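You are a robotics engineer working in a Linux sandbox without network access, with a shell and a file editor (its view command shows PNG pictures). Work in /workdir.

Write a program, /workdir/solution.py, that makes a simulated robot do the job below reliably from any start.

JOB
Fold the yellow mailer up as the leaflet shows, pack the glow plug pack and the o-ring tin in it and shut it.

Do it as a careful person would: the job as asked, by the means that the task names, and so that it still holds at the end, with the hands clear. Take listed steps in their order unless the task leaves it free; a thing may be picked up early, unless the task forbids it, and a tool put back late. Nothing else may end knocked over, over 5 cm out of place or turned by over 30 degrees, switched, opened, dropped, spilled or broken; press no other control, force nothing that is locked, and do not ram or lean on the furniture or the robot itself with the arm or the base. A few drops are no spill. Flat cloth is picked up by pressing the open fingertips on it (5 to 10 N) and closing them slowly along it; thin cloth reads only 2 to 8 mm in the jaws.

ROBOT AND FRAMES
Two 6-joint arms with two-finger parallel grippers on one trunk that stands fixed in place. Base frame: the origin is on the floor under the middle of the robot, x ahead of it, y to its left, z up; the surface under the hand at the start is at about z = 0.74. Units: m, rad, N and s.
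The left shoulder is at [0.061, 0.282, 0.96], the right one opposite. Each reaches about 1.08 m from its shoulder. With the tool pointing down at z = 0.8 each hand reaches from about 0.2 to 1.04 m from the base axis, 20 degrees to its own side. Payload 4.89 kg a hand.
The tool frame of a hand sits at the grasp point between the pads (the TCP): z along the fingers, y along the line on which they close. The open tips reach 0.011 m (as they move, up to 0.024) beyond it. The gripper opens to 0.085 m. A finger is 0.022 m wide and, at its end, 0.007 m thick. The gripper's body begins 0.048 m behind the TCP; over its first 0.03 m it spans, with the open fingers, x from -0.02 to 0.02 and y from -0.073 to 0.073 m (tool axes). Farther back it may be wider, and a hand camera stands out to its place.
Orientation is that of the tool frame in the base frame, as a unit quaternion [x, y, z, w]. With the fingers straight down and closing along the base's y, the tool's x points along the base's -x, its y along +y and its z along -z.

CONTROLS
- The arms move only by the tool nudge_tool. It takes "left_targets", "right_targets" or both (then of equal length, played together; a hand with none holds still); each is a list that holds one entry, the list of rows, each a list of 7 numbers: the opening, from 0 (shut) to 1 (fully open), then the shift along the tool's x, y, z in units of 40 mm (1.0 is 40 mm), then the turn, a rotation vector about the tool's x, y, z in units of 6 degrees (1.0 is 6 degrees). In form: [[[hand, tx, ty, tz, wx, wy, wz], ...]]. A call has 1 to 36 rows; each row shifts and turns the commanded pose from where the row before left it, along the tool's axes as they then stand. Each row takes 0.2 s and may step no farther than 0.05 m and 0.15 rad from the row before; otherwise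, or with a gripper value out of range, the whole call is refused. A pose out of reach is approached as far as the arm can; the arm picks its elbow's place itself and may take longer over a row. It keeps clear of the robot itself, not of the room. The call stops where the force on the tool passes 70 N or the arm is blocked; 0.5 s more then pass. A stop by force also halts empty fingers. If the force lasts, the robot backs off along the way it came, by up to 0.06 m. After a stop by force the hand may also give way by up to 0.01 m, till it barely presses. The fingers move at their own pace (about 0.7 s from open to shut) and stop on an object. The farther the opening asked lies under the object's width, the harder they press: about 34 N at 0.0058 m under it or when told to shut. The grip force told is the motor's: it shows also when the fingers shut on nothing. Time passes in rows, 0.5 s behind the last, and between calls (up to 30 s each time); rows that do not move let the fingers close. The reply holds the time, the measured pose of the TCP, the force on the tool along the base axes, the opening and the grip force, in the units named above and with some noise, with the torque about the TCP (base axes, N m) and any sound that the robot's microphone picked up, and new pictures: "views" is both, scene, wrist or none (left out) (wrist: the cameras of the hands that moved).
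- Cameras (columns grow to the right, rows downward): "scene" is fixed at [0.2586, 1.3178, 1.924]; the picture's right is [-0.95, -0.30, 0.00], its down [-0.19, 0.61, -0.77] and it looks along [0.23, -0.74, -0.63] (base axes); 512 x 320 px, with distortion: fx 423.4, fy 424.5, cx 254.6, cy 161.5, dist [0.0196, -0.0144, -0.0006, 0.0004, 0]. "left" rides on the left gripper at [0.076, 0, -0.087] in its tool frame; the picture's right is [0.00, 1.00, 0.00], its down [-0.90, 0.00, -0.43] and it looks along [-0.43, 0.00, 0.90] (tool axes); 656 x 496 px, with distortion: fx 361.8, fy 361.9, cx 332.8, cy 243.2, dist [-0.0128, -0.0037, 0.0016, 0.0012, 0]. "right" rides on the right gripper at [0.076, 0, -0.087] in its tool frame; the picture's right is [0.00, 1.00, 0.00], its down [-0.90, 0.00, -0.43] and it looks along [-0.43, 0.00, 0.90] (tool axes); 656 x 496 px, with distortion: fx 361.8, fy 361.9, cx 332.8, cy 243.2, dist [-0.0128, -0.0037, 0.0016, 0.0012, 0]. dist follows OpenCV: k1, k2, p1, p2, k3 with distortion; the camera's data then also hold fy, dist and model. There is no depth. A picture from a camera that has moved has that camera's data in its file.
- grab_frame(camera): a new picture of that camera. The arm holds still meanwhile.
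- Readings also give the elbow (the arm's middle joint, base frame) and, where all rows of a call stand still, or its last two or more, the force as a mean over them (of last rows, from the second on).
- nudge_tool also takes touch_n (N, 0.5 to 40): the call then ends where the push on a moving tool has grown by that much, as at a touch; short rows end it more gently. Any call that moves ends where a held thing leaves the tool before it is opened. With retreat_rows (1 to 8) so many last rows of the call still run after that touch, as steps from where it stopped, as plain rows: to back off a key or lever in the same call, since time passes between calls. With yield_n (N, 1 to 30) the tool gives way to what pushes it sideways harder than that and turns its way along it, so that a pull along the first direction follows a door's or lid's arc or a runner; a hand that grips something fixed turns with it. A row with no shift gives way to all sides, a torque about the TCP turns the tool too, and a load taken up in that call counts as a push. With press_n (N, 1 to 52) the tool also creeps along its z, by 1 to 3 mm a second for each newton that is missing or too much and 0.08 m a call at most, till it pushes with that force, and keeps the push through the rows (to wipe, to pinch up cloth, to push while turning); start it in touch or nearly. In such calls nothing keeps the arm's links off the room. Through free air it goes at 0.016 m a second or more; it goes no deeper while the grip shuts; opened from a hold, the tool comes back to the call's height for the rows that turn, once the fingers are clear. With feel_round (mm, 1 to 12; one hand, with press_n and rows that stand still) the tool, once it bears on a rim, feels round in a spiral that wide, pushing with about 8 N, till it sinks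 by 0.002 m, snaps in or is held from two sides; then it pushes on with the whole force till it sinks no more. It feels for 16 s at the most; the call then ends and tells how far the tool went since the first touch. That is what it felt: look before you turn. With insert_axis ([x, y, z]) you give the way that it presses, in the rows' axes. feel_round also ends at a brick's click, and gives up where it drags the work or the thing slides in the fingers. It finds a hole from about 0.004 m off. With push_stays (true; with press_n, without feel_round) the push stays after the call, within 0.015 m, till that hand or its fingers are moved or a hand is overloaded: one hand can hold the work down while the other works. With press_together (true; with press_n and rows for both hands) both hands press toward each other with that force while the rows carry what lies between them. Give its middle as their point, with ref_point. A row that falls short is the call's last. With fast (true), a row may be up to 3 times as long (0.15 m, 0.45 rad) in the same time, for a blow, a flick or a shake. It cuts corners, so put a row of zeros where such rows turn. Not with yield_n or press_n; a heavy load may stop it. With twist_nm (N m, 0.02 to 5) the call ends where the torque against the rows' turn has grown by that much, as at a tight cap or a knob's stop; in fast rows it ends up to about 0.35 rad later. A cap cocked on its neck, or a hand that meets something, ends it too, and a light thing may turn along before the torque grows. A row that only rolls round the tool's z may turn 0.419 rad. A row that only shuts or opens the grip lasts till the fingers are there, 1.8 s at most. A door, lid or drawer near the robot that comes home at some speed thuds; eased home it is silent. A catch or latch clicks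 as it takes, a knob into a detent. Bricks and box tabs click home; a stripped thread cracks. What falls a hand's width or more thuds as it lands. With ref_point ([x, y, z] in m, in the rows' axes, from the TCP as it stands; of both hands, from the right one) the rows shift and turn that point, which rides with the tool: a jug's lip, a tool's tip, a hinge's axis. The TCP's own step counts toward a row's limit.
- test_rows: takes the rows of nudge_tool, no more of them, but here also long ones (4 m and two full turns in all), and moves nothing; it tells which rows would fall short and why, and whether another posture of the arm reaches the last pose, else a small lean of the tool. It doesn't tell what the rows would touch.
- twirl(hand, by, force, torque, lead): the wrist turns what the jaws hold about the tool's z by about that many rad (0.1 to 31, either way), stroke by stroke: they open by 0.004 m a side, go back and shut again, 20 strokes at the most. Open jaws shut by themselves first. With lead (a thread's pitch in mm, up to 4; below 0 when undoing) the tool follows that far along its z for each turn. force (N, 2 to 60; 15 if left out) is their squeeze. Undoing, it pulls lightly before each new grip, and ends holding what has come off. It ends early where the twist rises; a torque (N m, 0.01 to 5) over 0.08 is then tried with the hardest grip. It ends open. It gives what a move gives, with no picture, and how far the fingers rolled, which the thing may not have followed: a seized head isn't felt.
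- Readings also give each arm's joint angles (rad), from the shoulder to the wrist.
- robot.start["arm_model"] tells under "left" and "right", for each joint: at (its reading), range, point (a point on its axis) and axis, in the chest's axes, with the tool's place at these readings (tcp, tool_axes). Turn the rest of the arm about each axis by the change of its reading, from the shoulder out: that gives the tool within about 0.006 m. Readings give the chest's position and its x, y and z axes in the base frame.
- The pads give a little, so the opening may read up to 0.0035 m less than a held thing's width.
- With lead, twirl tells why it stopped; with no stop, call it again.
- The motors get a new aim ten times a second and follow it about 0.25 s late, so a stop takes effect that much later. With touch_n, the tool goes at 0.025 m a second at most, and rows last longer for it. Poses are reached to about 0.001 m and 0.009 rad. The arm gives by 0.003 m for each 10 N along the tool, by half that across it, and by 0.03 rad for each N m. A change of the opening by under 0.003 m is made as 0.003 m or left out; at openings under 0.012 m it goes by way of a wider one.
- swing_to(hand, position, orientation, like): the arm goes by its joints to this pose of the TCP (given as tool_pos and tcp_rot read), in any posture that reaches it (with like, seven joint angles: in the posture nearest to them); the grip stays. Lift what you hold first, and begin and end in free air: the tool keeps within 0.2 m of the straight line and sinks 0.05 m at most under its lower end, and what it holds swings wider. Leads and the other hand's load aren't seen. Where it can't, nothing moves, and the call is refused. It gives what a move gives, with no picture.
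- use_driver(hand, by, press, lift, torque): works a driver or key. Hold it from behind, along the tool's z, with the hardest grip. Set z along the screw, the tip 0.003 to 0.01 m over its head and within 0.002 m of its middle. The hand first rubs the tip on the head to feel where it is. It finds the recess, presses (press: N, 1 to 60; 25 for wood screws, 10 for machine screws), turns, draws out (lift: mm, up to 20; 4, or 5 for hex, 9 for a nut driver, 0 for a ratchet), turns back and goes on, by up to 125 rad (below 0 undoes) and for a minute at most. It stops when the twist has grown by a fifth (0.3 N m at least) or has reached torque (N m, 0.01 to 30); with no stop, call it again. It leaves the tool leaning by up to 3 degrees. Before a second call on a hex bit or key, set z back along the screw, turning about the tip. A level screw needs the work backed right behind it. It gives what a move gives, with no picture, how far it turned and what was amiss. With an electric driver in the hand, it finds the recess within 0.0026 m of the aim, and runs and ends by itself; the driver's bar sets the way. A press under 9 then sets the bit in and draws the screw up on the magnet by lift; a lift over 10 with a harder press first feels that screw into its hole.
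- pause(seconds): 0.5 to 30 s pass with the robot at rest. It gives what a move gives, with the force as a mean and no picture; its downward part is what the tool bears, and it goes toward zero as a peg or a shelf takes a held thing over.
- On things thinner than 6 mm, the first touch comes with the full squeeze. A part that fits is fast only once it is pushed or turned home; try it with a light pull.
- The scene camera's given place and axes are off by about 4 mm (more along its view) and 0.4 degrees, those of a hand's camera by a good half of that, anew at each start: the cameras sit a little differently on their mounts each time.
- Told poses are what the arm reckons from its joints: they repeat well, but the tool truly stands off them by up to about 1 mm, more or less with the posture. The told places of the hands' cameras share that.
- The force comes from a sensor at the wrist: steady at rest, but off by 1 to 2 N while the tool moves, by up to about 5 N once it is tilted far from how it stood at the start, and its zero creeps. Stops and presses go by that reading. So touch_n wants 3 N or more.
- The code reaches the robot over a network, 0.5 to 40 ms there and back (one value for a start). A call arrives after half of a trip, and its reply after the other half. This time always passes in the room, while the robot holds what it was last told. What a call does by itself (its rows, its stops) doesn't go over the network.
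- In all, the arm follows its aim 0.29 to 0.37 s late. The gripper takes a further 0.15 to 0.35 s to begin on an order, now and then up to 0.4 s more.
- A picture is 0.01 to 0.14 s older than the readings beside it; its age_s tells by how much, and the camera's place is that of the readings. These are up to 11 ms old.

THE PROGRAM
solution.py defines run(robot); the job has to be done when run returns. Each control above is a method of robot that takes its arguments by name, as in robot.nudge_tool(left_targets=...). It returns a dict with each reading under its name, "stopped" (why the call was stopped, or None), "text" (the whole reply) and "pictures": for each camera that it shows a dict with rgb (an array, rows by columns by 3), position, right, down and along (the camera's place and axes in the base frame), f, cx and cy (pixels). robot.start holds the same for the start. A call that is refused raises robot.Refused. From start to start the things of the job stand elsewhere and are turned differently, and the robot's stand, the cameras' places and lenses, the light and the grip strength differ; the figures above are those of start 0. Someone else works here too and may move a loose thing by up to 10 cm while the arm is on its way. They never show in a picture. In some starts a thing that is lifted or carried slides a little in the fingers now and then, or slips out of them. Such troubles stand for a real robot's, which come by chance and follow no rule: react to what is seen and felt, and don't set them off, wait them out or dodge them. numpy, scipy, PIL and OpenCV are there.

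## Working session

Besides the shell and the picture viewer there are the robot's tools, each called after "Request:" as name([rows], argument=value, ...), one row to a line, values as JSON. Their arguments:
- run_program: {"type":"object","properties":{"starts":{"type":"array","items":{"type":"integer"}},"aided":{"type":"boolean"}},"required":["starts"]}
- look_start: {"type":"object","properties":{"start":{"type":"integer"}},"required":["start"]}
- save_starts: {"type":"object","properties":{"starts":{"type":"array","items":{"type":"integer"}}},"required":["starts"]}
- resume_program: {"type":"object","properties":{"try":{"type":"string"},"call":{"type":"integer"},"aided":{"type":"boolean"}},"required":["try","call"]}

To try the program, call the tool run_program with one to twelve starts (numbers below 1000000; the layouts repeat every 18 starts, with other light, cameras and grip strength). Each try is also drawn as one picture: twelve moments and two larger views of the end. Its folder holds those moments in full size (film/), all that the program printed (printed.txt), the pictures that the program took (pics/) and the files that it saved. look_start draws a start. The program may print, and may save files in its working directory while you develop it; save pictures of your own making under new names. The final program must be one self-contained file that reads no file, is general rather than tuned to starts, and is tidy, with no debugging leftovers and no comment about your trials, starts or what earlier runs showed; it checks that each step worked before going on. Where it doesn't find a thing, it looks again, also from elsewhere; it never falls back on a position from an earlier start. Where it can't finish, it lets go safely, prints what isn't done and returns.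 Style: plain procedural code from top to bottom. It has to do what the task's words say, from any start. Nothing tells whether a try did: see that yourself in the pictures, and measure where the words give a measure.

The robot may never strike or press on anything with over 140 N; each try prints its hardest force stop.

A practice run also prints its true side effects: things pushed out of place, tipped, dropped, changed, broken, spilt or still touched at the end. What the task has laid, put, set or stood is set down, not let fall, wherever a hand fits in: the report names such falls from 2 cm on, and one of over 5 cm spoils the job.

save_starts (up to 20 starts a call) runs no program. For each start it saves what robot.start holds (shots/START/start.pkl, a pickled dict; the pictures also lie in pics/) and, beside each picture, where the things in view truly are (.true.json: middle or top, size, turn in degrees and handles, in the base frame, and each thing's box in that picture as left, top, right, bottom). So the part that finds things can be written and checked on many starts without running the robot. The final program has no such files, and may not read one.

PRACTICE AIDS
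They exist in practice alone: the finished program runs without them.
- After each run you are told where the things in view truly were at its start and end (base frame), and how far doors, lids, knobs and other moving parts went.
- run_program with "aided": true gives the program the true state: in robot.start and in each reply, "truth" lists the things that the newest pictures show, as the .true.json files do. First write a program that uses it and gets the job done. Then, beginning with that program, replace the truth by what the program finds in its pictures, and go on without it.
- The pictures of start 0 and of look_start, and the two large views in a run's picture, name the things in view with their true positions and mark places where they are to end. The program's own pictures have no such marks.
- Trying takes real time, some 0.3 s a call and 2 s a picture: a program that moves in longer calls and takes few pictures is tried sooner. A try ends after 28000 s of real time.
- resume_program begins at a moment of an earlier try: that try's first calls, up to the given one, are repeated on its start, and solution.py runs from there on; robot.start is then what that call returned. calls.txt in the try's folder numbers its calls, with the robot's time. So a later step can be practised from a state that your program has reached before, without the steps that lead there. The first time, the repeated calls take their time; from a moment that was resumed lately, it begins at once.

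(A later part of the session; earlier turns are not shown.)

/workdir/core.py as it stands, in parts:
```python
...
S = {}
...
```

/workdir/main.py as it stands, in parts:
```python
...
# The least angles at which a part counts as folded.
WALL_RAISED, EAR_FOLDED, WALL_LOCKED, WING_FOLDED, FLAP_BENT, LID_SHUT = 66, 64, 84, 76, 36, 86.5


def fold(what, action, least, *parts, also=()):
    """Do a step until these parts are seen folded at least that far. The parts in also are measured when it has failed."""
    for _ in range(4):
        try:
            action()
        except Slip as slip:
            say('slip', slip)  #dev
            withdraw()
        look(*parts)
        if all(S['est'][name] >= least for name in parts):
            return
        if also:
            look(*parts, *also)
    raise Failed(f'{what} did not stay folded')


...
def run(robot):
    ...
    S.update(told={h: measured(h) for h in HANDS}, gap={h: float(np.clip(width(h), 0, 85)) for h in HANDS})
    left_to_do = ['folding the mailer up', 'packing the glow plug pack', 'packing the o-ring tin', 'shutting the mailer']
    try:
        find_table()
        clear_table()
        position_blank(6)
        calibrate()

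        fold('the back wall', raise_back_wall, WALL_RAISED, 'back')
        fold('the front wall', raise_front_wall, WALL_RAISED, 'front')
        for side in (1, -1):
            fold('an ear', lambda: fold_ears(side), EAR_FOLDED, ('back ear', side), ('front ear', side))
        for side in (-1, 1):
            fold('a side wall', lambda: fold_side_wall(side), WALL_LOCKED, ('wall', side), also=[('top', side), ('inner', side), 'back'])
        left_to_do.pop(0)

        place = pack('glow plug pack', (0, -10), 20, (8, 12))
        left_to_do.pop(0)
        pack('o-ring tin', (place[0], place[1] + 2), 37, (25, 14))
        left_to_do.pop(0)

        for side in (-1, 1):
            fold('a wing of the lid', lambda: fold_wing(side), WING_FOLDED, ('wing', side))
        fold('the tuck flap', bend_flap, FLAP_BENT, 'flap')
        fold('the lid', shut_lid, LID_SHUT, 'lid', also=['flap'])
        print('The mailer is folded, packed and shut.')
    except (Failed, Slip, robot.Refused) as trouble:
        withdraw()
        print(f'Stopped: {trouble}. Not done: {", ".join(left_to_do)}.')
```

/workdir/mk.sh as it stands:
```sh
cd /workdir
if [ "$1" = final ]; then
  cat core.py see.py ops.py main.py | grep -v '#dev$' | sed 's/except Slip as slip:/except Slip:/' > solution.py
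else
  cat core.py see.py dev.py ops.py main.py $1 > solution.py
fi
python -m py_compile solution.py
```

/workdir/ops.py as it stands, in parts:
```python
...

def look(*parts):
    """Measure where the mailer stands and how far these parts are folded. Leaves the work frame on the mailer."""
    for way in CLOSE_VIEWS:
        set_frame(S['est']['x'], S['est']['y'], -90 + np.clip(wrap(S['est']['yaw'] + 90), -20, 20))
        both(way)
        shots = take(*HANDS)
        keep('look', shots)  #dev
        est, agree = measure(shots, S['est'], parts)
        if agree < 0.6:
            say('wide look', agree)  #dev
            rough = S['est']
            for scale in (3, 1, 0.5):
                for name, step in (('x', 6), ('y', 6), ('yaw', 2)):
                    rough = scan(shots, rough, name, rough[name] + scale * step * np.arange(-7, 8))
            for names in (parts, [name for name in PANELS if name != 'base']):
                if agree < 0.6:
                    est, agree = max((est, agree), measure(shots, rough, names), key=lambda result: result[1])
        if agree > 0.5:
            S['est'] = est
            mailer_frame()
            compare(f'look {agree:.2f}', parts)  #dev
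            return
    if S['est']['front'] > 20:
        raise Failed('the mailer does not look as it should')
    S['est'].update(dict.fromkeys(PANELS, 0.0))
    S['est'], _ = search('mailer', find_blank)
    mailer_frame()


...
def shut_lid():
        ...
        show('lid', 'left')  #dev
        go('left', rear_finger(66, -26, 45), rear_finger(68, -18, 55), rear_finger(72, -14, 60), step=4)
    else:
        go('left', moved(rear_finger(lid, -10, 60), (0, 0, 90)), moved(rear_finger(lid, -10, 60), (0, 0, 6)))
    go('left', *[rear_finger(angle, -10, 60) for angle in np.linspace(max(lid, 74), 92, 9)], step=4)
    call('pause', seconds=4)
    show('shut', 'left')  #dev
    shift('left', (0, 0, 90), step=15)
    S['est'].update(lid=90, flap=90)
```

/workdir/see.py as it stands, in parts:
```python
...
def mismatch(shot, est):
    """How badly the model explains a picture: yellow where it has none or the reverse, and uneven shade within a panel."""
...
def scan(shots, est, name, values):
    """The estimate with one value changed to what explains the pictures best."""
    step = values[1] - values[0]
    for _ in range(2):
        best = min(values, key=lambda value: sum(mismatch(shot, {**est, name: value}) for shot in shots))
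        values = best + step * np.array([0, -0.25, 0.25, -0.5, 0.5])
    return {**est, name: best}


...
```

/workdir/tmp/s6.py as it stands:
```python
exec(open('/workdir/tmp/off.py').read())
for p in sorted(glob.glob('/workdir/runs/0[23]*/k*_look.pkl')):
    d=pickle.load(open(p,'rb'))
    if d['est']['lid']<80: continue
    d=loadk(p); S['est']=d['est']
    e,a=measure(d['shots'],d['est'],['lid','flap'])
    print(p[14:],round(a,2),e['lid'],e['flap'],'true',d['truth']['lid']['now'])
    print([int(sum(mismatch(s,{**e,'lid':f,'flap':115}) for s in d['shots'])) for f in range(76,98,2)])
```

```bash
cd /workdir && python - <<'E'
s=open('see.py').read()
s=s.replace('''    """The estimate with one value changed to what explains the pictures best."""''','''    """The estimate with one value changed to what explains the pictures best; in doubt, it changes little."""''')
s=s.replace("key=lambda value: sum(mismatch(shot, {**est, name: value}) for shot in shots))","key=lambda value: abs(value - est[name]) + sum(mismatch(shot, {**est, name: value}) for shot in shots))")
open('see.py','w').write(s)
s=open('ops.py').read()
s=s.replace("S['est'].update(lid=90, flap=90)","S['est'].update(lid=90, flap=105)")
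open('ops.py','w').write(s)
s=open('main.py').read()
s=s.replace('''WALL_RAISED, EAR_FOLDED, WALL_LOCKED, WING_FOLDED, FLAP_BENT, LID_SHUT = 66, 64, 84, 76, 36, 86.5''','''WALL_RAISED, EAR_FOLDED, WALL_LOCKED, WING_FOLDED, FLAP_BENT, FLAP_TUCKED, LID_SHUT = 66, 64, 84, 76, 36, 82, 86.5''')
s=s.replace('''def fold(what, action, least, *parts, also=()):
    """Do a step until these parts are seen folded at least that far. The parts in also are measured when it has failed."""''','''def fold(what, action, least, also=()):
    """Do a step until each part in least is seen folded that far. The parts in also are measured when it has failed."""''')
s=s.replace('''        look(*parts)
        if all(S['est'][name] >= least for name in parts):
            return
        if also:
            look(*parts, *also)''','''        look(*least)
        if all(S['est'][name] >= angle for name, angle in least.items()):
            return
        if also:
            look(*least, *also)''')
s=s.replace("raise_back_wall, WALL_RAISED, 'back')","raise_back_wall, {'back': WALL_RAISED})").replace("raise_front_wall, WALL_RAISED, 'front')","raise_front_wall, {'front': WALL_RAISED})")
s=s.replace("EAR_FOLDED, ('back ear', side), ('front ear', side))","{('back ear', side): EAR_FOLDED, ('front ear', side): EAR_FOLDED})")
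s=s.replace("WALL_LOCKED, ('wall', side), also","{('wall', side): WALL_LOCKED}, also")
s=s.replace("WING_FOLDED, ('wing', side))","{('wing', side): WING_FOLDED})").replace("bend_flap, FLAP_BENT, 'flap')","bend_flap, {'flap': FLAP_BENT})").replace("shut_lid, LID_SHUT, 'lid', also=['flap'])","shut_lid, {'lid': LID_SHUT, 'flap': FLAP_TUCKED})")
open('main.py','w').write(s)
E
sh mk.sh; sed -i "s/S\['est'\]=d\['est'\]$/d['est']['flap']=105; S['est']=d['est']/" tmp/s6.py; python tmp/s6.py; sed -n 1,60p main.py | grep fold
```

```text
030_start15/k25_look.pkl 0.74 91.5 109.5 true 89.9
[1448, 1407, 1366, 1334, 1315, 1289, 1280, 1225, 1229, 1256, 1278]
030_start2/k27_look.pkl 0.74 90.0 105.0 true 90.0
[1570, 1523, 1481, 1449, 1421, 1393, 1400, 1354, 1377, 1402, 1425]
# The least angles at which a part counts as folded.
def fold(what, action, least, also=()):
    """Do a step until each part in least is seen folded that far. The parts in also are measured when it has failed."""
    raise Failed(f'{what} did not stay folded')
    left_to_do = ['folding the mailer up', 'packing the glow plug pack', 'packing the o-ring tin', 'shutting the mailer']
        fold('the back wall', raise_back_wall, {'back': WALL_RAISED})
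        fold('the front wall', raise_front_wall, {'front': WALL_RAISED})
            fold('an ear', lambda: fold_ears(side), {('back ear', side): EAR_FOLDED, ('front ear', side): EAR_FOLDED})
            fold('a side wall', lambda: fold_side_wall(side), {('wall', side): WALL_LOCKED}, also=[('top', side), ('inner', side), 'back'])
            fold('a wing of the lid', lambda: fold_wing(side), {('wing', side): WING_FOLDED})
        fold('the tuck flap', bend_flap, {'flap': FLAP_BENT})
        fold('the lid', shut_lid, {'lid': LID_SHUT, 'flap': FLAP_TUCKED})
```

Request:
run_program(starts=[0,1,3,5,6,9], aided=true)

```text
start 0: the program ran to its end; ended at 671 s after 336 calls; force stops 0; side effects: none; picture: runs/032_start0/film.png
truly, at the start (base frame, m): yellow mailer middle [0.666, 0.014, 0.741], turned -103.0 degrees; glow plug pack middle [0.641, 0.407, 0.748], turned -94.0 degrees; yellow mailer inside top [0.67, 0.014, 0.743], turned -103.0 degrees; o-ring tin middle [0.667, -0.318, 0.748], turned 173.0 degrees; yellow mailer right inner wall middle [0.626, -0.159, 0.741], turned to -0.0 degrees (shut 90.0, open 0.0); yellow mailer left inner wall middle [0.707, 0.188, 0.741], turned to -0.0 degrees (shut 90.0, open 0.0); yellow mailer left wall top middle [0.699, 0.157, 0.741], turned to -0.0 degrees (shut 90.0, open 0.0); yellow mailer right wall top middle [0.633, -0.128, 0.741], turned to -0.0 degrees (shut 90.0, open 0.0); yellow mailer left outer wall middle [0.692, 0.125, 0.741], turned to -0.0 degrees (shut 90.0, open 0.0); yellow mailer left front ear middle [0.612, 0.132, 0.741], turned to -0.0 degrees (shut 90.0, open 0.0); yellow mailer right outer wall middle [0.64, -0.096, 0.741], turned to -0.0 degrees (shut 90.0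, open 0.0); yellow mailer right back ear middle [0.72, -0.103, 0.741], turned to 0.0 degrees (shut 90.0, open 0.0); yellow mailer right front ear middle [0.565, -0.067, 0.741], turned to -0.0 degrees (shut 90.0, open 0.0); yellow mailer left back ear middle [0.767, 0.096, 0.741], turned to 0.0 degrees (shut 90.0, open 0.0); yellow mailer right lid wing middle [0.801, -0.113, 0.741], turned to 0.0 degrees (shut 90.0, open 0.0); yellow mailer front wall middle [0.588, 0.033, 0.741], turned to 0.0 degrees (shut 90.0, open 0.0)
truly, at the end (base frame, m): yellow mailer right wall top middle [0.551, -0.068, 0.8], turned to 94.8 degrees (shut 90.0, open 0.0); yellow mailer left wall top middle [0.573, 0.091, 0.801], turned to 85.0 degrees (shut 90.0, open 0.0); yellow mailer right lid wing middle [0.552, -0.06, 0.779], turned to 88.9 degrees (shut 90.0, open 0.0); yellow mailer right outer wall middle [0.55, -0.071, 0.771], turned to 89.6 degrees (shut 90.0, open 0.0); yellow mailer left lid wing middle [0.572, 0.083, 0.779], turned to 88.9 degrees (shut 90.0, open 0.0); yellow mailer left outer wall middle [0.573, 0.094, 0.771], turned to 89.5 degrees (shut 90.0, open 0.0); yellow mailer right inner wall middle [0.551, -0.064, 0.771], turned to 84.5 degrees (shut 90.0, open 0.0); yellow mailer left inner wall middle [0.572, 0.087, 0.772], turned to 94.3 degrees (shut 90.0, open 0.0); yellow mailer lid middle [0.562, 0.011, 0.8], turned to 89.3 degrees (shut 90.0, open 0.0); yellow mailer tuck flap middle [0.513, 0.018, 0.774], turned to 90.3 degrees (shut 90.0, open 0.0); yellow mailer front wall middle [0.51, 0.019, 0.771], turned to 89.3 degrees (shut 90.0, open 0.0); yellow mailer back wall middle [0.612, 0.004, 0.771], turned to 91.1 degrees (shut 90.0, open 0.0)
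truly, parts that move: yellow mailer right inner wall turns from 90 (shut) to 0 (open) degrees: -0 at the start, -0 to 107.8 on the way, 84.5 at the end; yellow mailer left inner wall turns from 90 (shut) to 0 (open) degrees: -0 at the start, -0 to 109.4 on the way, 94.3 at the end; yellow mailer left wall top turns from 90 (shut) to 0 (open) degrees: -0 at the start, -0 to 90.1 on the way, 85 at the end; yellow mailer right wall top turns from 90 (shut) to 0 (open) degrees: -0 at the start, -0 to 99.2 on the way, 94.8 at the end; yellow mailer left outer wall turns from 90 (shut) to 0 (open) degrees: -0 at the start, -0 to 90.4 on the way, 89.5 at the end; yellow mailer left front ear turns from 90 (shut) to 0 (open) degrees: -0 at the start, -9.2 to 147.3 on the way, 89.4 at the end; yellow mailer right outer wall turns from 90 (shut) to 0 (open) degrees: -0 at the start, -0 to 90.4 on the way, 89.6 at the end; yellow mailer right back ear turns from 90 (shut) to 0 (open) degrees: 0 at the start, -2.1 to 141.3 on the way, 89.5 at the end
The mailer is folded, packed and shut.

start 1: the program ran to its end; ended at 712 s after 370 calls; force stops 0; side effects: none; picture: runs/032_start1/film.png
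truly, at the start (base frame, m): yellow mailer middle [0.625, 0.003, 0.741], turned -66.0 degrees; glow plug pack middle [0.643, 0.298, 0.748], turned -25.0 degrees; yellow mailer inside top [0.629, 0.005, 0.743], turned -66.0 degrees; o-ring tin middle [0.738, -0.268, 0.748], turned 80.0 degrees; yellow mailer left inner wall middle [0.552, 0.165, 0.741], turned to -0.0 degrees (shut 90.0, open 0.0); yellow mailer left wall top middle [0.565, 0.136, 0.741], turned to -0.0 degrees (shut 90.0, open 0.0); yellow mailer left back ear middle [0.655, 0.13, 0.741], turned to 0.0 degrees (shut 90.0, open 0.0); yellow mailer left outer wall middle [0.578, 0.106, 0.741], turned to -0.0 degrees (shut 90.0, open 0.0); yellow mailer left lid wing middle [0.733, 0.155, 0.741], turned to 0.0 degrees (shut 90.0, open 0.0); yellow mailer left front ear middle [0.51, 0.064, 0.741], turned to -0.0 degrees (shut 90.0, open 0.0); yellow mailer back wall middle [0.699, 0.037, 0.741], turned to -0.0 degrees (shut 90.0, open 0.0); yellow mailer lid middle [0.771, 0.07, 0.741], turned to -0.0 degrees (shut 90.0, open 0.0); yellow mailer tuck flap middle [0.84, 0.101, 0.741], turned to -0.0 degrees (shut 90.0, open 0.0); yellow mailer front wall middle [0.552, -0.03, 0.741], turned to 0.0 degrees (shut 90.0, open 0.0)
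truly, at the end (base frame, m): yellow mailer left wall top middle [0.571, 0.09, 0.801], turned to 83.8 degrees (shut 90.0, open 0.0); yellow mailer right wall top middle [0.555, -0.069, 0.8], turned to 94.2 degrees (shut 90.0, open 0.0); yellow mailer left lid wing middle [0.571, 0.083, 0.778], turned to 88.9 degrees (shut 90.0, open 0.0); yellow mailer left outer wall middle [0.572, 0.094, 0.771], turned to 89.6 degrees (shut 90.0, open 0.0); yellow mailer right lid wing middle [0.557, -0.061, 0.778], turned to 88.9 degrees (shut 90.0, open 0.0); yellow mailer right outer wall middle [0.555, -0.072, 0.771], turned to 89.6 degrees (shut 90.0, open 0.0); yellow mailer left inner wall middle [0.571, 0.087, 0.773], turned to 95.5 degrees (shut 90.0, open 0.0); yellow mailer right inner wall middle [0.556, -0.065, 0.771], turned to 85.1 degrees (shut 90.0, open 0.0); yellow mailer lid middle [0.564, 0.011, 0.799], turned to 90.1 degrees (shut 90.0, open 0.0); yellow mailer tuck flap middle [0.515, 0.016, 0.772], turned to 89.5 degrees (shut 90.0, open 0.0); yellow mailer front wall middle [0.512, 0.016, 0.771], turned to 89.3 degrees (shut 90.0, open 0.0); yellow mailer back wall middle [0.614, 0.006, 0.771], turned to 91.0 degrees (shut 90.0, open 0.0)
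truly, parts that move: yellow mailer left inner wall turns from 90 (shut) to 0 (open) degrees: -0 at the start, -0 to 108.5 on the way, 95.5 at the end; yellow mailer left wall top turns from 90 (shut) to 0 (open) degrees: -0 at the start, -0 to 90.3 on the way, 83.8 at the end; yellow mailer left back ear turns from 90 (shut) to 0 (open) degrees: 0 at the start, -5.2 to 139 on the way, 89.5 at the end; yellow mailer left outer wall turns from 90 (shut) to 0 (open) degrees: -0 at the start, -0 to 90.3 on the way, 89.6 at the end; yellow mailer left lid wing turns from 90 (shut) to 0 (open) degrees: 0 at the start, 0 to 148.4 on the way, 88.9 at the end; yellow mailer left front ear turns from 90 (shut) to 0 (open) degrees: -0 at the start, -9.7 to 144.6 on the way, 89.4 at the end; yellow mailer back wall turns from 90 (shut) to 0 (open) degrees: -0 at the start, -0.1 to 137.3 on the way, 91 at the end; yellow mailer lid turns from 90 (shut) to 0 (open) degrees: -0 at the start, -6 to 90.1 on the way, 90.1 at the end
The mailer is folded, packed and shut.

start 3: the program ran to its end; ended at 711 s after 367 calls; force stops 0; side effects: none; picture: runs/032_start3/film.png
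truly, at the start (base frame, m): yellow mailer middle [0.633, -0.12, 0.741], turned -104.0 degrees; glow plug pack middle [0.718, 0.223, 0.748], turned 102.0 degrees; yellow mailer inside top [0.637, -0.121, 0.743], turned -104.0 degrees; o-ring tin middle [0.532, -0.498, 0.748], turned -88.0 degrees; yellow mailer left front ear middle [0.581, -0.001, 0.741], turned to -0.0 degrees (shut 90.0, open 0.0); yellow mailer right inner wall middle [0.589, -0.292, 0.741], turned to -0.0 degrees (shut 90.0, open 0.0); yellow mailer left inner wall middle [0.677, 0.053, 0.741], turned to -0.0 degrees (shut 90.0, open 0.0); yellow mailer right wall top middle [0.597, -0.261, 0.741], turned to -0.0 degrees (shut 90.0, open 0.0); yellow mailer left wall top middle [0.669, 0.022, 0.741], turned to -0.0 degrees (shut 90.0, open 0.0); yellow mailer right front ear middle [0.531, -0.199, 0.741], turned to -0.0 degrees (shut 90.0, open 0.0); yellow mailer right outer wall middle [0.605, -0.229, 0.741], turned to -0.0 degrees (shut 90.0, open 0.0); yellow mailer left outer wall middle [0.661, -0.01, 0.741], turned to -0.0 degrees (shut 90.0, open 0.0); yellow mailer right back ear middle [0.685, -0.239, 0.741], turned to 0.0 degrees (shut 90.0, open 0.0); yellow mailer front wall middle [0.555, -0.1, 0.741], turned to 0.0 degrees (shut 90.0, open 0.0); yellow mailer left back ear middle [0.736, -0.04, 0.741], turned to 0.0 degrees (shut 90.0, open 0.0); yellow mailer right lid wing middle [0.766, -0.25, 0.741], turned to 0.0 degrees (shut 90.0, open 0.0)
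truly, at the end (base frame, m): yellow mailer middle [0.53, 0.009, 0.741], turned -99.0 degrees; glow plug pack middle [0.714, 0.381, 0.748], turned 102.0 degrees; yellow mailer inside top [0.534, 0.009, 0.743], turned -99.0 degrees; o-ring tin middle [0.532, -0.498, 0.748], turned -88.0 degrees; yellow mailer left inner wall middle [0.551, 0.135, 0.782], turned to 76.5 degrees (shut 90.0, open 0.0); yellow mailer left lid wing middle [0.631, 0.087, 0.845], turned to 0.0 degrees (shut 90.0, open 0.0); yellow mailer right lid wing middle [0.6, -0.097, 0.845], turned to 0.0 degrees (shut 90.0, open 0.0); yellow mailer left wall top middle [0.554, 0.15, 0.757], turned to 39.0 degrees (shut 90.0, open 0.0); yellow mailer right front ear middle [0.481, -0.065, 0.774], turned to 85.3 degrees (shut 90.0, open 0.0); yellow mailer left front ear middle [0.508, 0.096, 0.774], turned to 85.7 degrees (shut 90.0, open 0.0); yellow mailer right inner wall middle [0.501, -0.166, 0.743], turned to -0.0 degrees (shut 90.0, open 0.0); yellow mailer left back ear middle [0.583, 0.086, 0.775], turned to 78.8 degrees (shut 90.0, open 0.0); yellow mailer right wall top middle [0.507, -0.135, 0.742], turned to 0.0 degrees (shut 90.0, open 0.0); yellow mailer left outer wall middle [0.549, 0.12, 0.748], turned to 12.3 degrees (shut 90.0, open 0.0); yellow mailer tuck flap middle [0.639, -0.009, 0.916], turned to 1.1 degrees (shut 90.0, open 0.0); yellow mailer right back ear middle [0.556, -0.079, 0.775], turned to 81.1 degrees (shut 90.0, open 0.0)
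truly, parts that move: yellow mailer left front ear turns from 90 (shut) to 0 (open) degrees: -0 at the start, -3.1 to 147.1 on the way, 85.7 at the end; yellow mailer right inner wall turns from 90 (shut) to 0 (open) degrees: -0 at the start, -0 to -0 on the way, -0 at the end; yellow mailer left inner wall turns from 90 (shut) to 0 (open) degrees: -0 at the start, -0 to 129.6 on the way, 76.5 at the end; yellow mailer right wall top turns from 90 (shut) to 0 (open) degrees: -0 at the start, -0 to -0 on the way, 0 at the end; yellow mailer left wall top turns from 90 (shut) to 0 (open) degrees: -0 at the start, -0 to 70.8 on the way, 39 at the end; yellow mailer right front ear turns from 90 (shut) to 0 (open) degrees: -0 at the start, -3.1 to 147.1 on the way, 85.3 at the end; yellow mailer right outer wall turns from 90 (shut) to 0 (open) degrees: -0 at the start, -0 to 7.5 on the way, 0.8 at the end; yellow mailer left outer wall turns from 90 (shut) to 0 (open) degrees: -0 at the start, -0.1 to 90.3 on the way, 12.3 at the end
Stopped: a side wall did not stay folded. Not done: folding the mailer up, packing the glow plug pack, packing the o-ring tin, shutting the mailer.

start 5: the program ran to its end; ended at 755 s after 370 calls; force stops 1, the hardest at 90 N; side effects: none; picture: runs/032_start5/film.png
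truly, at the start (base frame, m): yellow mailer middle [0.752, -0.023, 0.741], turned -56.0 degrees; glow plug pack middle [0.845, 0.436, 0.748], turned 34.0 degrees; yellow mailer inside top [0.756, -0.021, 0.743], turned -56.0 degrees; o-ring tin middle [0.734, -0.261, 0.748], turned 47.0 degrees; yellow mailer front wall middle [0.686, -0.069, 0.741], turned to 0.0 degrees (shut 90.0, open 0.0); yellow mailer right front ear middle [0.745, -0.153, 0.741], turned to -0.0 degrees (shut 90.0, open 0.0); yellow mailer left front ear middle [0.629, 0.016, 0.741], turned to -0.0 degrees (shut 90.0, open 0.0); yellow mailer left inner wall middle [0.652, 0.123, 0.741], turned to -0.0 degrees (shut 90.0, open 0.0); yellow mailer left wall top middle [0.67, 0.097, 0.741], turned to -0.0 degrees (shut 90.0, open 0.0); yellow mailer left back ear middle [0.76, 0.106, 0.741], turned to 0.0 degrees (shut 90.0, open 0.0); yellow mailer left outer wall middle [0.688, 0.07, 0.741], turned to -0.0 degrees (shut 90.0, open 0.0); yellow mailer left lid wing middle [0.832, 0.145, 0.741], turned to 0.0 degrees (shut 90.0, open 0.0); yellow mailer right outer wall middle [0.816, -0.116, 0.741], turned to -0.0 degrees (shut 90.0, open 0.0); yellow mailer right wall top middle [0.835, -0.143, 0.741], turned to -0.0 degrees (shut 90.0, open 0.0); yellow mailer right inner wall middle [0.853, -0.17, 0.741], turned to -0.0 degrees (shut 90.0, open 0.0); yellow mailer back wall middle [0.819, 0.023, 0.741], turned to -0.0 degrees (shut 90.0, open 0.0)
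truly, at the end (base frame, m): yellow mailer right wall top middle [0.651, -0.083, 0.8], turned to 94.5 degrees (shut 90.0, open 0.0); yellow mailer left wall top middle [0.646, 0.077, 0.8], turned to 91.1 degrees (shut 90.0, open 0.0); yellow mailer right lid wing middle [0.651, -0.075, 0.778], turned to 88.9 degrees (shut 90.0, open 0.0); yellow mailer right outer wall middle [0.651, -0.086, 0.771], turned to 89.6 degrees (shut 90.0, open 0.0); yellow mailer left lid wing middle [0.647, 0.069, 0.778], turned to 88.9 degrees (shut 90.0, open 0.0); yellow mailer left outer wall middle [0.646, 0.081, 0.771], turned to 89.5 degrees (shut 90.0, open 0.0); yellow mailer right inner wall middle [0.651, -0.079, 0.771], turned to 84.8 degrees (shut 90.0, open 0.0); yellow mailer left inner wall middle [0.646, 0.073, 0.772], turned to 88.2 degrees (shut 90.0, open 0.0); yellow mailer lid middle [0.649, -0.003, 0.799], turned to 90.4 degrees (shut 90.0, open 0.0); yellow mailer tuck flap middle [0.599, -0.005, 0.772], turned to 89.2 degrees (shut 90.0, open 0.0); yellow mailer front wall middle [0.596, -0.005, 0.771], turned to 89.3 degrees (shut 90.0, open 0.0); yellow mailer back wall middle [0.699, -0.001, 0.771], turned to 91.1 degrees (shut 90.0, open 0.0)
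truly, parts that move: yellow mailer front wall turns from 90 (shut) to 0 (open) degrees: 0 at the start, -2.5 to 137.7 on the way, 89.3 at the end; yellow mailer right front ear turns from 90 (shut) to 0 (open) degrees: -0 at the start, -6 to 142.6 on the way, 89.4 at the end; yellow mailer left front ear turns from 90 (shut) to 0 (open) degrees: -0 at the start, -6 to 147.4 on the way, 89.4 at the end; yellow mailer left inner wall turns from 90 (shut) to 0 (open) degrees: -0 at the start, -0 to 109.5 on the way, 88.2 at the end; yellow mailer left wall top turns from 90 (shut) to 0 (open) degrees: -0 at the start, -0 to 92.5 on the way, 91.1 at the end; yellow mailer left back ear turns from 90 (shut) to 0 (open) degrees: 0 at the start, -0.1 to 135.7 on the way, 89.4 at the end; yellow mailer left outer wall turns from 90 (shut) to 0 (open) degrees: -0 at the start, -0 to 90.3 on the way, 89.5 at the end; yellow mailer left lid wing turns from 90 (shut) to 0 (open) degrees: 0 at the start, 0 to 149.4 on the way, 88.9 at the end
The mailer is folded, packed and shut.

start 6: the program ran to its end; ended at 641 s after 314 calls; force stops 0; side effects: none; picture: runs/032_start6/film.png
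truly, at the start (base frame, m): yellow mailer middle [0.767, -0.021, 0.741], turned 172.0 degrees; glow plug pack middle [0.697, 0.412, 0.748], turned -169.0 degrees; yellow mailer inside top [0.766, -0.025, 0.743], turned 172.0 degrees; o-ring tin middle [0.779, -0.341, 0.748], turned 34.0 degrees; yellow mailer tuck flap middle [0.734, -0.254, 0.741], turned to -0.0 degrees (shut 90.0, open 0.0); yellow mailer right lid wing middle [0.652, -0.167, 0.741], turned to 0.0 degrees (shut 90.0, open 0.0); yellow mailer right front ear middle [0.676, 0.072, 0.741], turned to -0.0 degrees (shut 90.0, open 0.0); yellow mailer lid middle [0.745, -0.18, 0.741], turned to -0.0 degrees (shut 90.0, open 0.0); yellow mailer right inner wall middle [0.591, 0.004, 0.741], turned to -0.0 degrees (shut 90.0, open 0.0); yellow mailer right wall top middle [0.622, -0.001, 0.741], turned to -0.0 degrees (shut 90.0, open 0.0); yellow mailer right back ear middle [0.654, -0.085, 0.741], turned to 0.0 degrees (shut 90.0, open 0.0); yellow mailer left lid wing middle [0.837, -0.193, 0.741], turned to 0.0 degrees (shut 90.0, open 0.0); yellow mailer right outer wall middle [0.655, -0.005, 0.741], turned to -0.0 degrees (shut 90.0, open 0.0); yellow mailer back wall middle [0.756, -0.101, 0.741], turned to -0.0 degrees (shut 90.0, open 0.0); yellow mailer front wall middle [0.778, 0.059, 0.741], turned to 0.0 degrees (shut 90.0, open 0.0); yellow mailer left back ear middle [0.857, -0.113, 0.741], turned to 0.0 degrees (shut 90.0, open 0.0)
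truly, at the end (base frame, m): yellow mailer left wall top middle [0.614, 0.087, 0.8], turned to 93.3 degrees (shut 90.0, open 0.0); yellow mailer right wall top middle [0.613, -0.074, 0.8], turned to 94.4 degrees (shut 90.0, open 0.0); yellow mailer left outer wall middle [0.614, 0.09, 0.771], turned to 89.5 degrees (shut 90.0, open 0.0); yellow mailer left lid wing middle [0.615, 0.079, 0.777], turned to 88.9 degrees (shut 90.0, open 0.0); yellow mailer right outer wall middle [0.613, -0.077, 0.771], turned to 89.6 degrees (shut 90.0, open 0.0); yellow mailer right lid wing middle [0.614, -0.066, 0.777], turned to 88.9 degrees (shut 90.0, open 0.0); yellow mailer left inner wall middle [0.614, 0.083, 0.771], turned to 86.0 degrees (shut 90.0, open 0.0); yellow mailer right inner wall middle [0.613, -0.07, 0.771], turned to 84.9 degrees (shut 90.0, open 0.0); yellow mailer lid middle [0.614, 0.007, 0.799], turned to 90.8 degrees (shut 90.0, open 0.0); yellow mailer tuck flap middle [0.565, 0.007, 0.771], turned to 88.8 degrees (shut 90.0, open 0.0); yellow mailer front wall middle [0.562, 0.007, 0.771], turned to 89.3 degrees (shut 90.0, open 0.0); yellow mailer back wall middle [0.664, 0.006, 0.771], turned to 91.1 degrees (shut 90.0, open 0.0)
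truly, parts that move: yellow mailer tuck flap turns from 90 (shut) to 0 (open) degrees: -0 at the start, -0 to 116.4 on the way, 88.8 at the end; yellow mailer right lid wing turns from 90 (shut) to 0 (open) degrees: 0 at the start, 0 to 146.9 on the way, 88.9 at the end; yellow mailer right front ear turns from 90 (shut) to 0 (open) degrees: -0 at the start, -7.1 to 151.8 on the way, 89.4 at the end; yellow mailer lid turns from 90 (shut) to 0 (open) degrees: -0 at the start, -4.8 to 90.8 on the way, 90.8 at the end; yellow mailer right inner wall turns from 90 (shut) to 0 (open) degrees: -0 at the start, -0 to 109 on the way, 84.9 at the end; yellow mailer right wall top turns from 90 (shut) to 0 (open) degrees: -0 at the start, -0 to 99.1 on the way, 94.4 at the end; yellow mailer right back ear turns from 90 (shut) to 0 (open) degrees: 0 at the start, -0.9 to 138.4 on the way, 89.5 at the end; yellow mailer left lid wing turns from 90 (shut) to 0 (open) degrees: 0 at the start, 0 to 151.2 on the way, 88.9 at the end
The mailer is folded, packed and shut.

start 9: the program ran to its end; ended at 726 s after 368 calls; force stops 0; side effects: none; picture: runs/032_start9/film.png
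truly, at the start (base frame, m): yellow mailer middle [0.696, -0.153, 0.741], turned -13.0 degrees; glow plug pack middle [0.553, 0.292, 0.748], turned 155.0 degrees; yellow mailer inside top [0.697, -0.149, 0.743], turned -13.0 degrees; o-ring tin middle [0.779, -0.377, 0.748], turned 47.0 degrees; yellow mailer front wall middle [0.678, -0.231, 0.741], turned to 0.0 degrees (shut 90.0, open 0.0); yellow mailer right front ear middle [0.778, -0.253, 0.741], turned to -0.0 degrees (shut 90.0, open 0.0); yellow mailer left front ear middle [0.579, -0.208, 0.741], turned to -0.0 degrees (shut 90.0, open 0.0); yellow mailer right outer wall middle [0.806, -0.178, 0.741], turned to -0.0 degrees (shut 90.0, open 0.0); yellow mailer left outer wall middle [0.586, -0.128, 0.741], turned to -0.0 degrees (shut 90.0, open 0.0); yellow mailer left lid wing middle [0.641, 0.025, 0.741], turned to 0.0 degrees (shut 90.0, open 0.0); yellow mailer tuck flap middle [0.748, 0.078, 0.741], turned to -0.0 degrees (shut 90.0, open 0.0); yellow mailer right wall top middle [0.838, -0.185, 0.741], turned to -0.0 degrees (shut 90.0, open 0.0); yellow mailer left wall top middle [0.554, -0.12, 0.741], turned to -0.0 degrees (shut 90.0, open 0.0); yellow mailer right inner wall middle [0.87, -0.192, 0.741], turned to -0.0 degrees (shut 90.0, open 0.0); yellow mailer lid middle [0.732, 0.004, 0.741], turned to -0.0 degrees (shut 90.0, open 0.0); yellow mailer left inner wall middle [0.523, -0.113, 0.741], turned to -0.0 degrees (shut 90.0, open 0.0)
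truly, at the end (base frame, m): yellow mailer right wall top middle [0.566, -0.079, 0.8], turned to 93.7 degrees (shut 90.0, open 0.0); yellow mailer left wall top middle [0.556, 0.081, 0.801], turned to 88.6 degrees (shut 90.0, open 0.0); yellow mailer right lid wing middle [0.566, -0.072, 0.778], turned to 88.9 degrees (shut 90.0, open 0.0); yellow mailer right outer wall middle [0.566, -0.083, 0.771], turned to 89.5 degrees (shut 90.0, open 0.0); yellow mailer left lid wing middle [0.557, 0.073, 0.778], turned to 88.9 degrees (shut 90.0, open 0.0); yellow mailer left outer wall middle [0.556, 0.084, 0.771], turned to 89.5 degrees (shut 90.0, open 0.0); yellow mailer right inner wall middle [0.565, -0.076, 0.771], turned to 85.5 degrees (shut 90.0, open 0.0); yellow mailer left inner wall middle [0.556, 0.077, 0.772], turned to 90.7 degrees (shut 90.0, open 0.0); yellow mailer lid middle [0.561, 0.001, 0.8], turned to 89.7 degrees (shut 90.0, open 0.0); yellow mailer tuck flap middle [0.512, -0.002, 0.773], turned to 89.9 degrees (shut 90.0, open 0.0); yellow mailer front wall middle [0.509, -0.002, 0.771], turned to 89.2 degrees (shut 90.0, open 0.0); yellow mailer back wall middle [0.612, 0.004, 0.771], turned to 91.1 degrees (shut 90.0, open 0.0)
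truly, parts that move: yellow mailer front wall turns from 90 (shut) to 0 (open) degrees: 0 at the start, -2.5 to 138.3 on the way, 89.2 at the end; yellow mailer right front ear turns from 90 (shut) to 0 (open) degrees: -0 at the start, -7.3 to 148.5 on the way, 89.4 at the end; yellow mailer left front ear turns from 90 (shut) to 0 (open) degrees: -0 at the start, -7.3 to 144.1 on the way, 89.4 at the end; yellow mailer right outer wall turns from 90 (shut) to 0 (open) degrees: -0 at the start, -0 to 90.4 on the way, 89.5 at the end; yellow mailer left outer wall turns from 90 (shut) to 0 (open) degrees: -0 at the start, -0 to 90.3 on the way, 89.5 at the end; yellow mailer left lid wing turns from 90 (shut) to 0 (open) degrees: 0 at the start, 0 to 149.5 on the way, 88.9 at the end; yellow mailer tuck flap turns from 90 (shut) to 0 (open) degrees: -0 at the start, -0.1 to 115.4 on the way, 89.9 at the end; yellow mailer right wall top turns from 90 (shut) to 0 (open) degrees: -0 at the start, -0 to 99.2 on the way, 93.7 at the end
The mailer is folded, packed and shut.
```

```bash
cd /workdir; sed -n '/calibrated/,$p' runs/032_start3/log.txt | grep -v 'swung' | cut -c1-190 | tail -62
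```

```text
[15] calibrated 0.98 633 -120 -105 [ 0.1  0.5 -0.7 -1.4]
[15] edge 448.8 -90.0
[21] table 633 -120 -105 [ 0.1 -0.1 -0.5 -1.4]
[29] glow plug pack [715.2 221.2 102. ] grip 41.6 8.4
[40] table 633 -120 -105 [ 0.1 -0.  -0.5 -1.4]
[49] dragged 526 -12 -93 [ 0.7 -0.4 -0.  -1.4]
[58] dragged 508 -2 -91 [-0.6  0.4 -0.6 -1.4]
[67] calibrated 0.94 509 -2 -91 [ 0.   0.5 -0.7 -1.7]
[83] crease 139.5 r:[ 5 21 38] F[-0.9  4.9  4.5] w0.0 back=134 lid=-3
[90] look 0.89 507 -0 -90 back=76/77 [ 0.2 -0.1 -0.5 -1.7]
[101] crease 142.0 r:[ 18 -24  36] F[-1.6 -1.1  6.9] w0.0 front=136 back=76 lfe=-3 rfe=-3
[108] look 0.89 511 0 -88 front=80/80 [ 1.1  1.1 -0.8 -1.7]
[128] look 0.91 512 1 -88 rbe=82/81 rfe=82/86 [ 1.   0.1 -0.3 -1.7]
[148] look 0.87 513 -1 -89 lbe=81/79 lfe=87/86 [ 0.7  0.2 -0.  -1.7]
[160] over l:[-75   3  77] F[-0.8 -0.5  1.8] w54.7 lt=62 li=12 rfe=86
[161] stopped: stopped in row 19 (left hand): the held thing left the tool; the commanded pose is now the
[163] pinch l:[-80   3  18] F[2.  1.9 0. ] w9.5 lt=69 li=111 rfe=86
[170] pressed l:[-78   4  65] F[ 0.6 -2.8 24.2] w0.0 lbe=86 lwa=51 lt=42 li=76 rfe=86
[173] pinch l:[-80   5  22] F[-1.5  4.3  8.9] w50.4 lbe=86 lwa=49 lt=54 li=66 rfe=86
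[174] stopped: stopped in row 6 (left hand): the held thing left the tool; the commanded pose is now the 
[175] stopped: stopped in row 1 (left hand): the held thing left the tool; the commanded pose is now the 
[178] stopped: stopped in row 2 (left hand): the held thing left the tool; the commanded pose is now the 
[182] pressed l:[-80   3  52] F[-1.   0.9  0. ] w0.0 lfe=85 lbe=82 lwa=32 lt=39 li=63 rfe=86
[185] pinch l:[-81   3  18] F[-0.8  0.7 -0.4] w8.8 lfe=86 lbe=86 lwa=7 lt=45 li=77 rfe=86
[192] pressed l:[-80   4  47] F[-1.3  0.3 -0.3] w0.0 lfe=85 lbe=79 lwa=14 lt=33 li=62 rfe=86
[195] pressed l:[-79   5  54] F[-1.   0.4 -0.5] w0.0 lfe=85 lbe=79 lwa=14 lt=33 li=62 rfe=86
[202] look 0.69 516 1 -91 lwa=14/14 [ 1.4 -0.4 -0.8 -1.7]
[205] look 0.76 516 1 -91 lwa=16/14 lt=6/33 li=92/62 back=86/77 [ 1.2 -0.4 -0.6 -1.7]
[217] over l:[-75   4  76] F[-1.5 -0.5  0.6] w54.7 back=80 lfe=85 lbe=79 lwa=20 lt=41 li=69 rfe=85
[219] pinch l:[-81   4  18] F[-0.8  0.3  0.3] w7.2 front=79 back=81 lbe=85 lwa=4 lt=60 li=112 rfe=85
[226] pressed l:[-80   3  56] F[-1.2  0.3 -0.3] w0.0 back=81 lfe=86 lbe=82 lwa=8 lt=52 li=124 rfe=85 rbe=87
[229] pinch l:[-81   4  18] F[-0.1  0.6 -1. ] w8.5 front=78 back=81 lbe=83 lwa=9 lt=53 li=124 rfe=85 rbe=87
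[236] pressed l:[-80   3  52] F[-0.6  0.5 -0.4] w0.0 back=81 lfe=86 lbe=83 lwa=8 lt=52 li=125 rfe=85
[239] pinch l:[-81   4  17] F[-0.6  0.3 -0.5] w7.6 front=78 back=81 lbe=83 lwa=9 lt=52 li=124 rfe=85
[246] pressed l:[-80   4  48] F[-0.4  0.6  0. ] w0.0 back=81 lfe=86 lbe=82 lwa=8 lt=51 li=125 rfe=85 rbe=87
[249] pressed l:[-81   4  54] F[-0.7  0.6  0. ] w0.0 back=81 lfe=86 lbe=83 lwa=9 lt=51 li=125 rfe=85 rbe=87
[256] wide look 0.568445475638051
[256] look 0.74 522 4 -94 lwa=12/12 [ 1.1  0.1 -0.4 -1.7]
[259] look 0.77 522 4 -94 lwa=12/12 lt=33/39 li=87/76 back=78/72 [ 1.4  0.2 -0.4 -1.7]
[271] over l:[-76   4  76] F[-1.1  0.4 -0.4] w55.3 back=83 lfe=86 lbe=79 lwa=23 lt=39 li=76 rfe=85
[273] pinch l:[-81   4  17] F[-0.4  0.4 -1.2] w6.8 front=77 back=83 lwa=5 lt=54 li=119 rfe=85
[280] pressed l:[-80   3  56] F[-1.3  0.3  0.3] w0.0 back=83 lfe=86 lbe=81 lwa=9 lt=56 li=123 rfe=85
[283] pinch l:[-80   4  19] F[-0.3  0.8 -0.5] w8.8 front=77 back=83 lwa=9 lt=54 li=117 rfe=85
[290] pressed l:[-80   4  52] F[-2.   0.9 -0.6] w0.0 back=83 lfe=86 lbe=79 lwa=12 lt=39 li=76 rfe=85
[293] pinch l:[-80   4  18] F[-0.4  0.1 -0.5] w7.6 front=77 back=83 lbe=79 lwa=10 lt=38 li=77 rfe=85
[300] pressed l:[-81   3  49] F[-1.   0.3 -0.2] w0.0 back=83 lfe=86 lbe=79 lwa=12 lt=34 li=67 rfe=85
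[303] pressed l:[-79   3  54] F[-1.3  0.5  0.4] w0.0 back=83 lfe=86 lbe=79 lwa=12 lt=34 li=67 rfe=85
[310] look 0.64 529 7 -98 lwa=12/12 [ 1.6  0.3 -1.3 -1.7]
[313] look 0.75 529 7 -98 lwa=14/12 lt=14/34 li=90/67 back=86/77 [ 1.8  0.  -1.1 -1.7]
[325] over l:[-75   3  77] F[-1.2  0.9  0.5] w55.6 back=80 lfe=85 lbe=79 lwa=23 lt=39 li=77 rfe=85
[327] pinch l:[-81   3  19] F[-0.4  0.1  0. ] w8.5 front=76 back=80 lwa=6 lt=54 li=118 rfe=85
[334] pressed l:[-80   4  55] F[-0.9 -0.  -0.3] w0.0 back=81 lfe=86 lbe=82 lwa=8 lt=54 li=123 rfe=85
[337] pinch l:[-81   3  18] F[-1.6  0.4 -0.2] w7.2 front=76 back=81 lwa=10 lt=54 li=119 rfe=85
[344] pressed l:[-80   3  52] F[-1.   0.6 -0.6] w0.0 back=81 lfe=86 lbe=81 lwa=9 lt=56 li=122 rfe=85
[347] pinch l:[-81   4  18] F[-1.2  0.6  0.4] w8.5 front=76 back=81 lwa=8 lt=55 li=118 rfe=85
[354] pressed l:[-80   3  48] F[-0.9  0.7 -0.5] w0.0 back=81 lfe=86 lbe=82 lwa=8 lt=54 li=123 rfe=85
[357] pressed l:[-80   4  53] F[-1.1  0.  -1. ] w0.0 back=81 lfe=86 lbe=82 lwa=8 lt=54 li=123 rfe=85
[364] wide look 0.5198135198135199
[364] look 0.53 535 10 -101 lwa=12/12 [ 4.8  0.6 -2.4 -1.7]
[367] look 0.73 532 9 -100 lwa=12/12 lt=28/39 li=92/76 back=76/72 [ 1.7  0.2 -1.2 -1.7]
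```

```bash
cd /workdir && for s in 0 1 5 6 9; do echo == $s; grep -E 'slip|stopped|wide|click|pressed|pinch|fail|lid=|inside' runs/032_start$s/log.txt | grep -v -E 'crease|bent|\] lid' | cut -c1-150; done
```

```text
== 0
[164] stopped: stopped in row 19 (left hand): the held thing left the tool; the commanded pose is now the
[166] pinch l:[-81   4  18] F[-0.4 -1.  -0.1] w9.6 lt=71 li=109 rfe=85
[167] heard click
[173] pressed l:[-79   3  59] F[-1.3 -2.6  7.8] w0.0 lt=81 li=98 rfe=85 rbe=82
[176] pressed l:[-79   3  58] F[-1.1 -2.7  9.3] w0.0 lt=86 li=94 rfe=85 rbe=81
[196] pinch r:[81  3 18] F[-0.6 -0.9  1.2] w9.2 lt=86 li=94 rt=72 ri=108
[197] heard click
[203] pressed r:[79  3 63] F[ 0.2 -4.1 19.1] w0.0 lt=86 li=94 rt=94 ri=85
[206] pressed r:[79  3 63] F[ 0.3 -4.4 21. ] w0.0 lt=86 li=94 rt=94 ri=85
[217] slip the glow plug pack is no longer there
[227] glow plug pack inside None
[230] glow plug pack inside None
[253] glow plug pack inside [  1.3  -8.3 179.4]
[273] o-ring tin inside [ -1.3  -6.7 233. ]
[336] look 0.85 563 13 -98 lid=90/89 flap=111/90 [ 1.4  2.  -0.  -1.8]
== 1
[31] stopped: stopped in row 4 (left hand): the held thing left the tool; the commanded pose is now the 
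[31] slip stopped in row 4 (left hand): the held thing left the tool; the commanded pose is now the measured one
[46] slip the glow plug pack is no longer there
[213] stopped: stopped in row 19 (left hand): the held thing left the tool; the commanded pose is now the
[215] pinch l:[-80   3  18] F[0.9 2.4 1.6] w10.1 lt=72 li=108 rfe=85
[216] heard click
[222] pressed l:[-78   3  59] F[2.9 0.3 6.9] w0.0 lt=82 li=98 rfe=85 rbe=83
[225] pressed l:[-79   3  58] F[1.4 1.1 9.3] w0.0 lt=84 li=95 rfe=85 rbe=82
[245] pinch r:[80  4 19] F[-3.2 -1.1  1. ] w9.7 lt=84 li=96 rt=72 ri=108
[246] heard click
[252] pressed r:[79  3 64] F[-0.2 -5.1 19.7] w0.0 lt=84 li=96 rt=94 ri=85
[255] pressed r:[79  3 63] F[ 2.2 -6.6 22.2] w0.0 lt=84 li=96 rt=94 ri=85
[287] glow plug pack inside [ -1.6  -6.4 180.3]
[307] o-ring tin inside [ -1.8  -5.9 230.9]
[370] look 0.77 565 10 -96 lid=90/90 flap=111/90 [ 1.9 -1.4  0.4 -1. ]
== 5
[102] stopped: stopped in row 7 (left hand): the force on the tool passed its limit at 90 N (the readings
[102] slip stopped in row 7 (left hand): the force on the tool passed its limit at 90 N (the readings are from after the stop) (hand on the other arm)
[195] pinch l:[-80   4  18] F[ 6.8  2.6 -0.5] w9.6 lt=71 li=110 rfe=83
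[202] heard click
[202] pressed l:[-79   4  65] F[ 0.3 -4.8 21.3] w0.0 lt=85 li=95 rfe=83
[205] pressed l:[-79   4  64] F[-0.1 -4.  21.5] w0.0 rfe=83
[225] pinch r:[81  3 20] F[-3.5  1.3  2. ] w9.6 rt=72 ri=108
[226] heard click
[232] pressed r:[79  3 63] F[-0.1 -4.8 17.2] w0.0 rt=95 ri=85
[235] pressed r:[79  3 63] F[ 1.6 -3.6 19.7] w0.0 rt=95 ri=85
[263] glow plug pack inside [  0.9 -12.3 178.5]
[283] o-ring tin inside [ -1.6  -8.2 178.5]
[342] shut l:[  0 -24 101] F[-2.  -3.  18.2] w65.3 lid=40 flap=65 rt=94 ri=85
[343] stopped: stopped in row 5 (left hand): the held thing left the tool; the commanded pose is now the 
[347] wide look 0.31466666666666665
[347] look 0.76 649 -2 -88 lid=14/21 flap=75/62 [ 1.5 -0.  -0.1 -1.3]
[353] squeezed l:[  0  18 132] F[ 0.7 -2.4  2.8] w39.1 r:[ 71 -34  67] F[-0.7 -3.6 16.9] w0.0 lid=18 flap=112 rwi=86 rt=94 ri=85
[363] look 0.71 651 -1 -88 lid=86/90 flap=105/89 [ 2.8  1.5 -0.3 -1.3]
[370] look 0.76 651 -2 -88 lid=88/90 flap=112/89 [ 2.6  1.2 -0.2 -1.3]
== 6
[163] pinch l:[-81   4  18] F[ 1.4  0.8 -0.2] w9.2 lt=70 li=111
[170] heard click
[170] pressed l:[-78   3  64] F[ 2.2 -1.  18.9] w0.0 lt=93 li=86
[173] pressed l:[-79   3  64] F[-2.9 -3.2 22.8] w0.0 lt=94 li=85
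[193] pinch r:[81  3 19] F[-1.8 -1.7  5.4] w9.2 lt=95 li=86 rt=71 ri=109
[194] heard click
[200] pressed r:[79  3 63] F[ 0.8 -3.4 18.2] w0.0 lt=95 li=86 rt=95 ri=84
[203] pressed r:[79  3 64] F[ 1.  -4.2 20.3] w0.0 lt=95 li=86 rt=95 ri=84
[231] glow plug pack inside [  2.   -7.8 179.8]
[251] o-ring tin inside [  1.6  -7.1 225. ]
[314] look 0.73 615 7 -91 lid=90/91 flap=118/89 [ 1.3 -0.3  0.3 -0.8]
== 9
[174] pinch l:[-79   4  18] F[ 6.9  3.2 -0.3] w10.5 lt=72 li=109 rfe=86
[175] heard click
[181] pressed l:[-79   3  64] F[ 0.7 -2.3 20.6] w0.0 rfe=86
[184] pressed l:[-79   3  64] F[-0.1 -2.1 20.9] w0.0 rfe=86
[204] pinch r:[80  3 19] F[-3.8  0.4  3.3] w9.2 rt=71 ri=109
[211] heard click
[211] pressed r:[79  3 64] F[ 0.5 -3.8 20.8] w0.0
[214] pressed r:[80  3 64] F[ 0.7 -6.7 24.9] w0.0 rt=94 ri=86
[227] slip the glow plug pack is no longer there
[237] glow plug pack inside None
[240] glow plug pack inside None
[248] slip the glow plug pack is no longer there
[258] glow plug pack inside None
[261] glow plug pack inside None
[284] glow plug pack inside [ -0.3 -11.9 179.9]
[304] o-ring tin inside [ -0.6 -12.8 175.2]
[358] stopped: stopped in row 7 (left hand): the held thing left the tool; the commanded pose is now the 
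[368] look 0.81 561 1 -87 lid=92/90 flap=111/90 [-0.1 -0.3 -0.   0.9]
```

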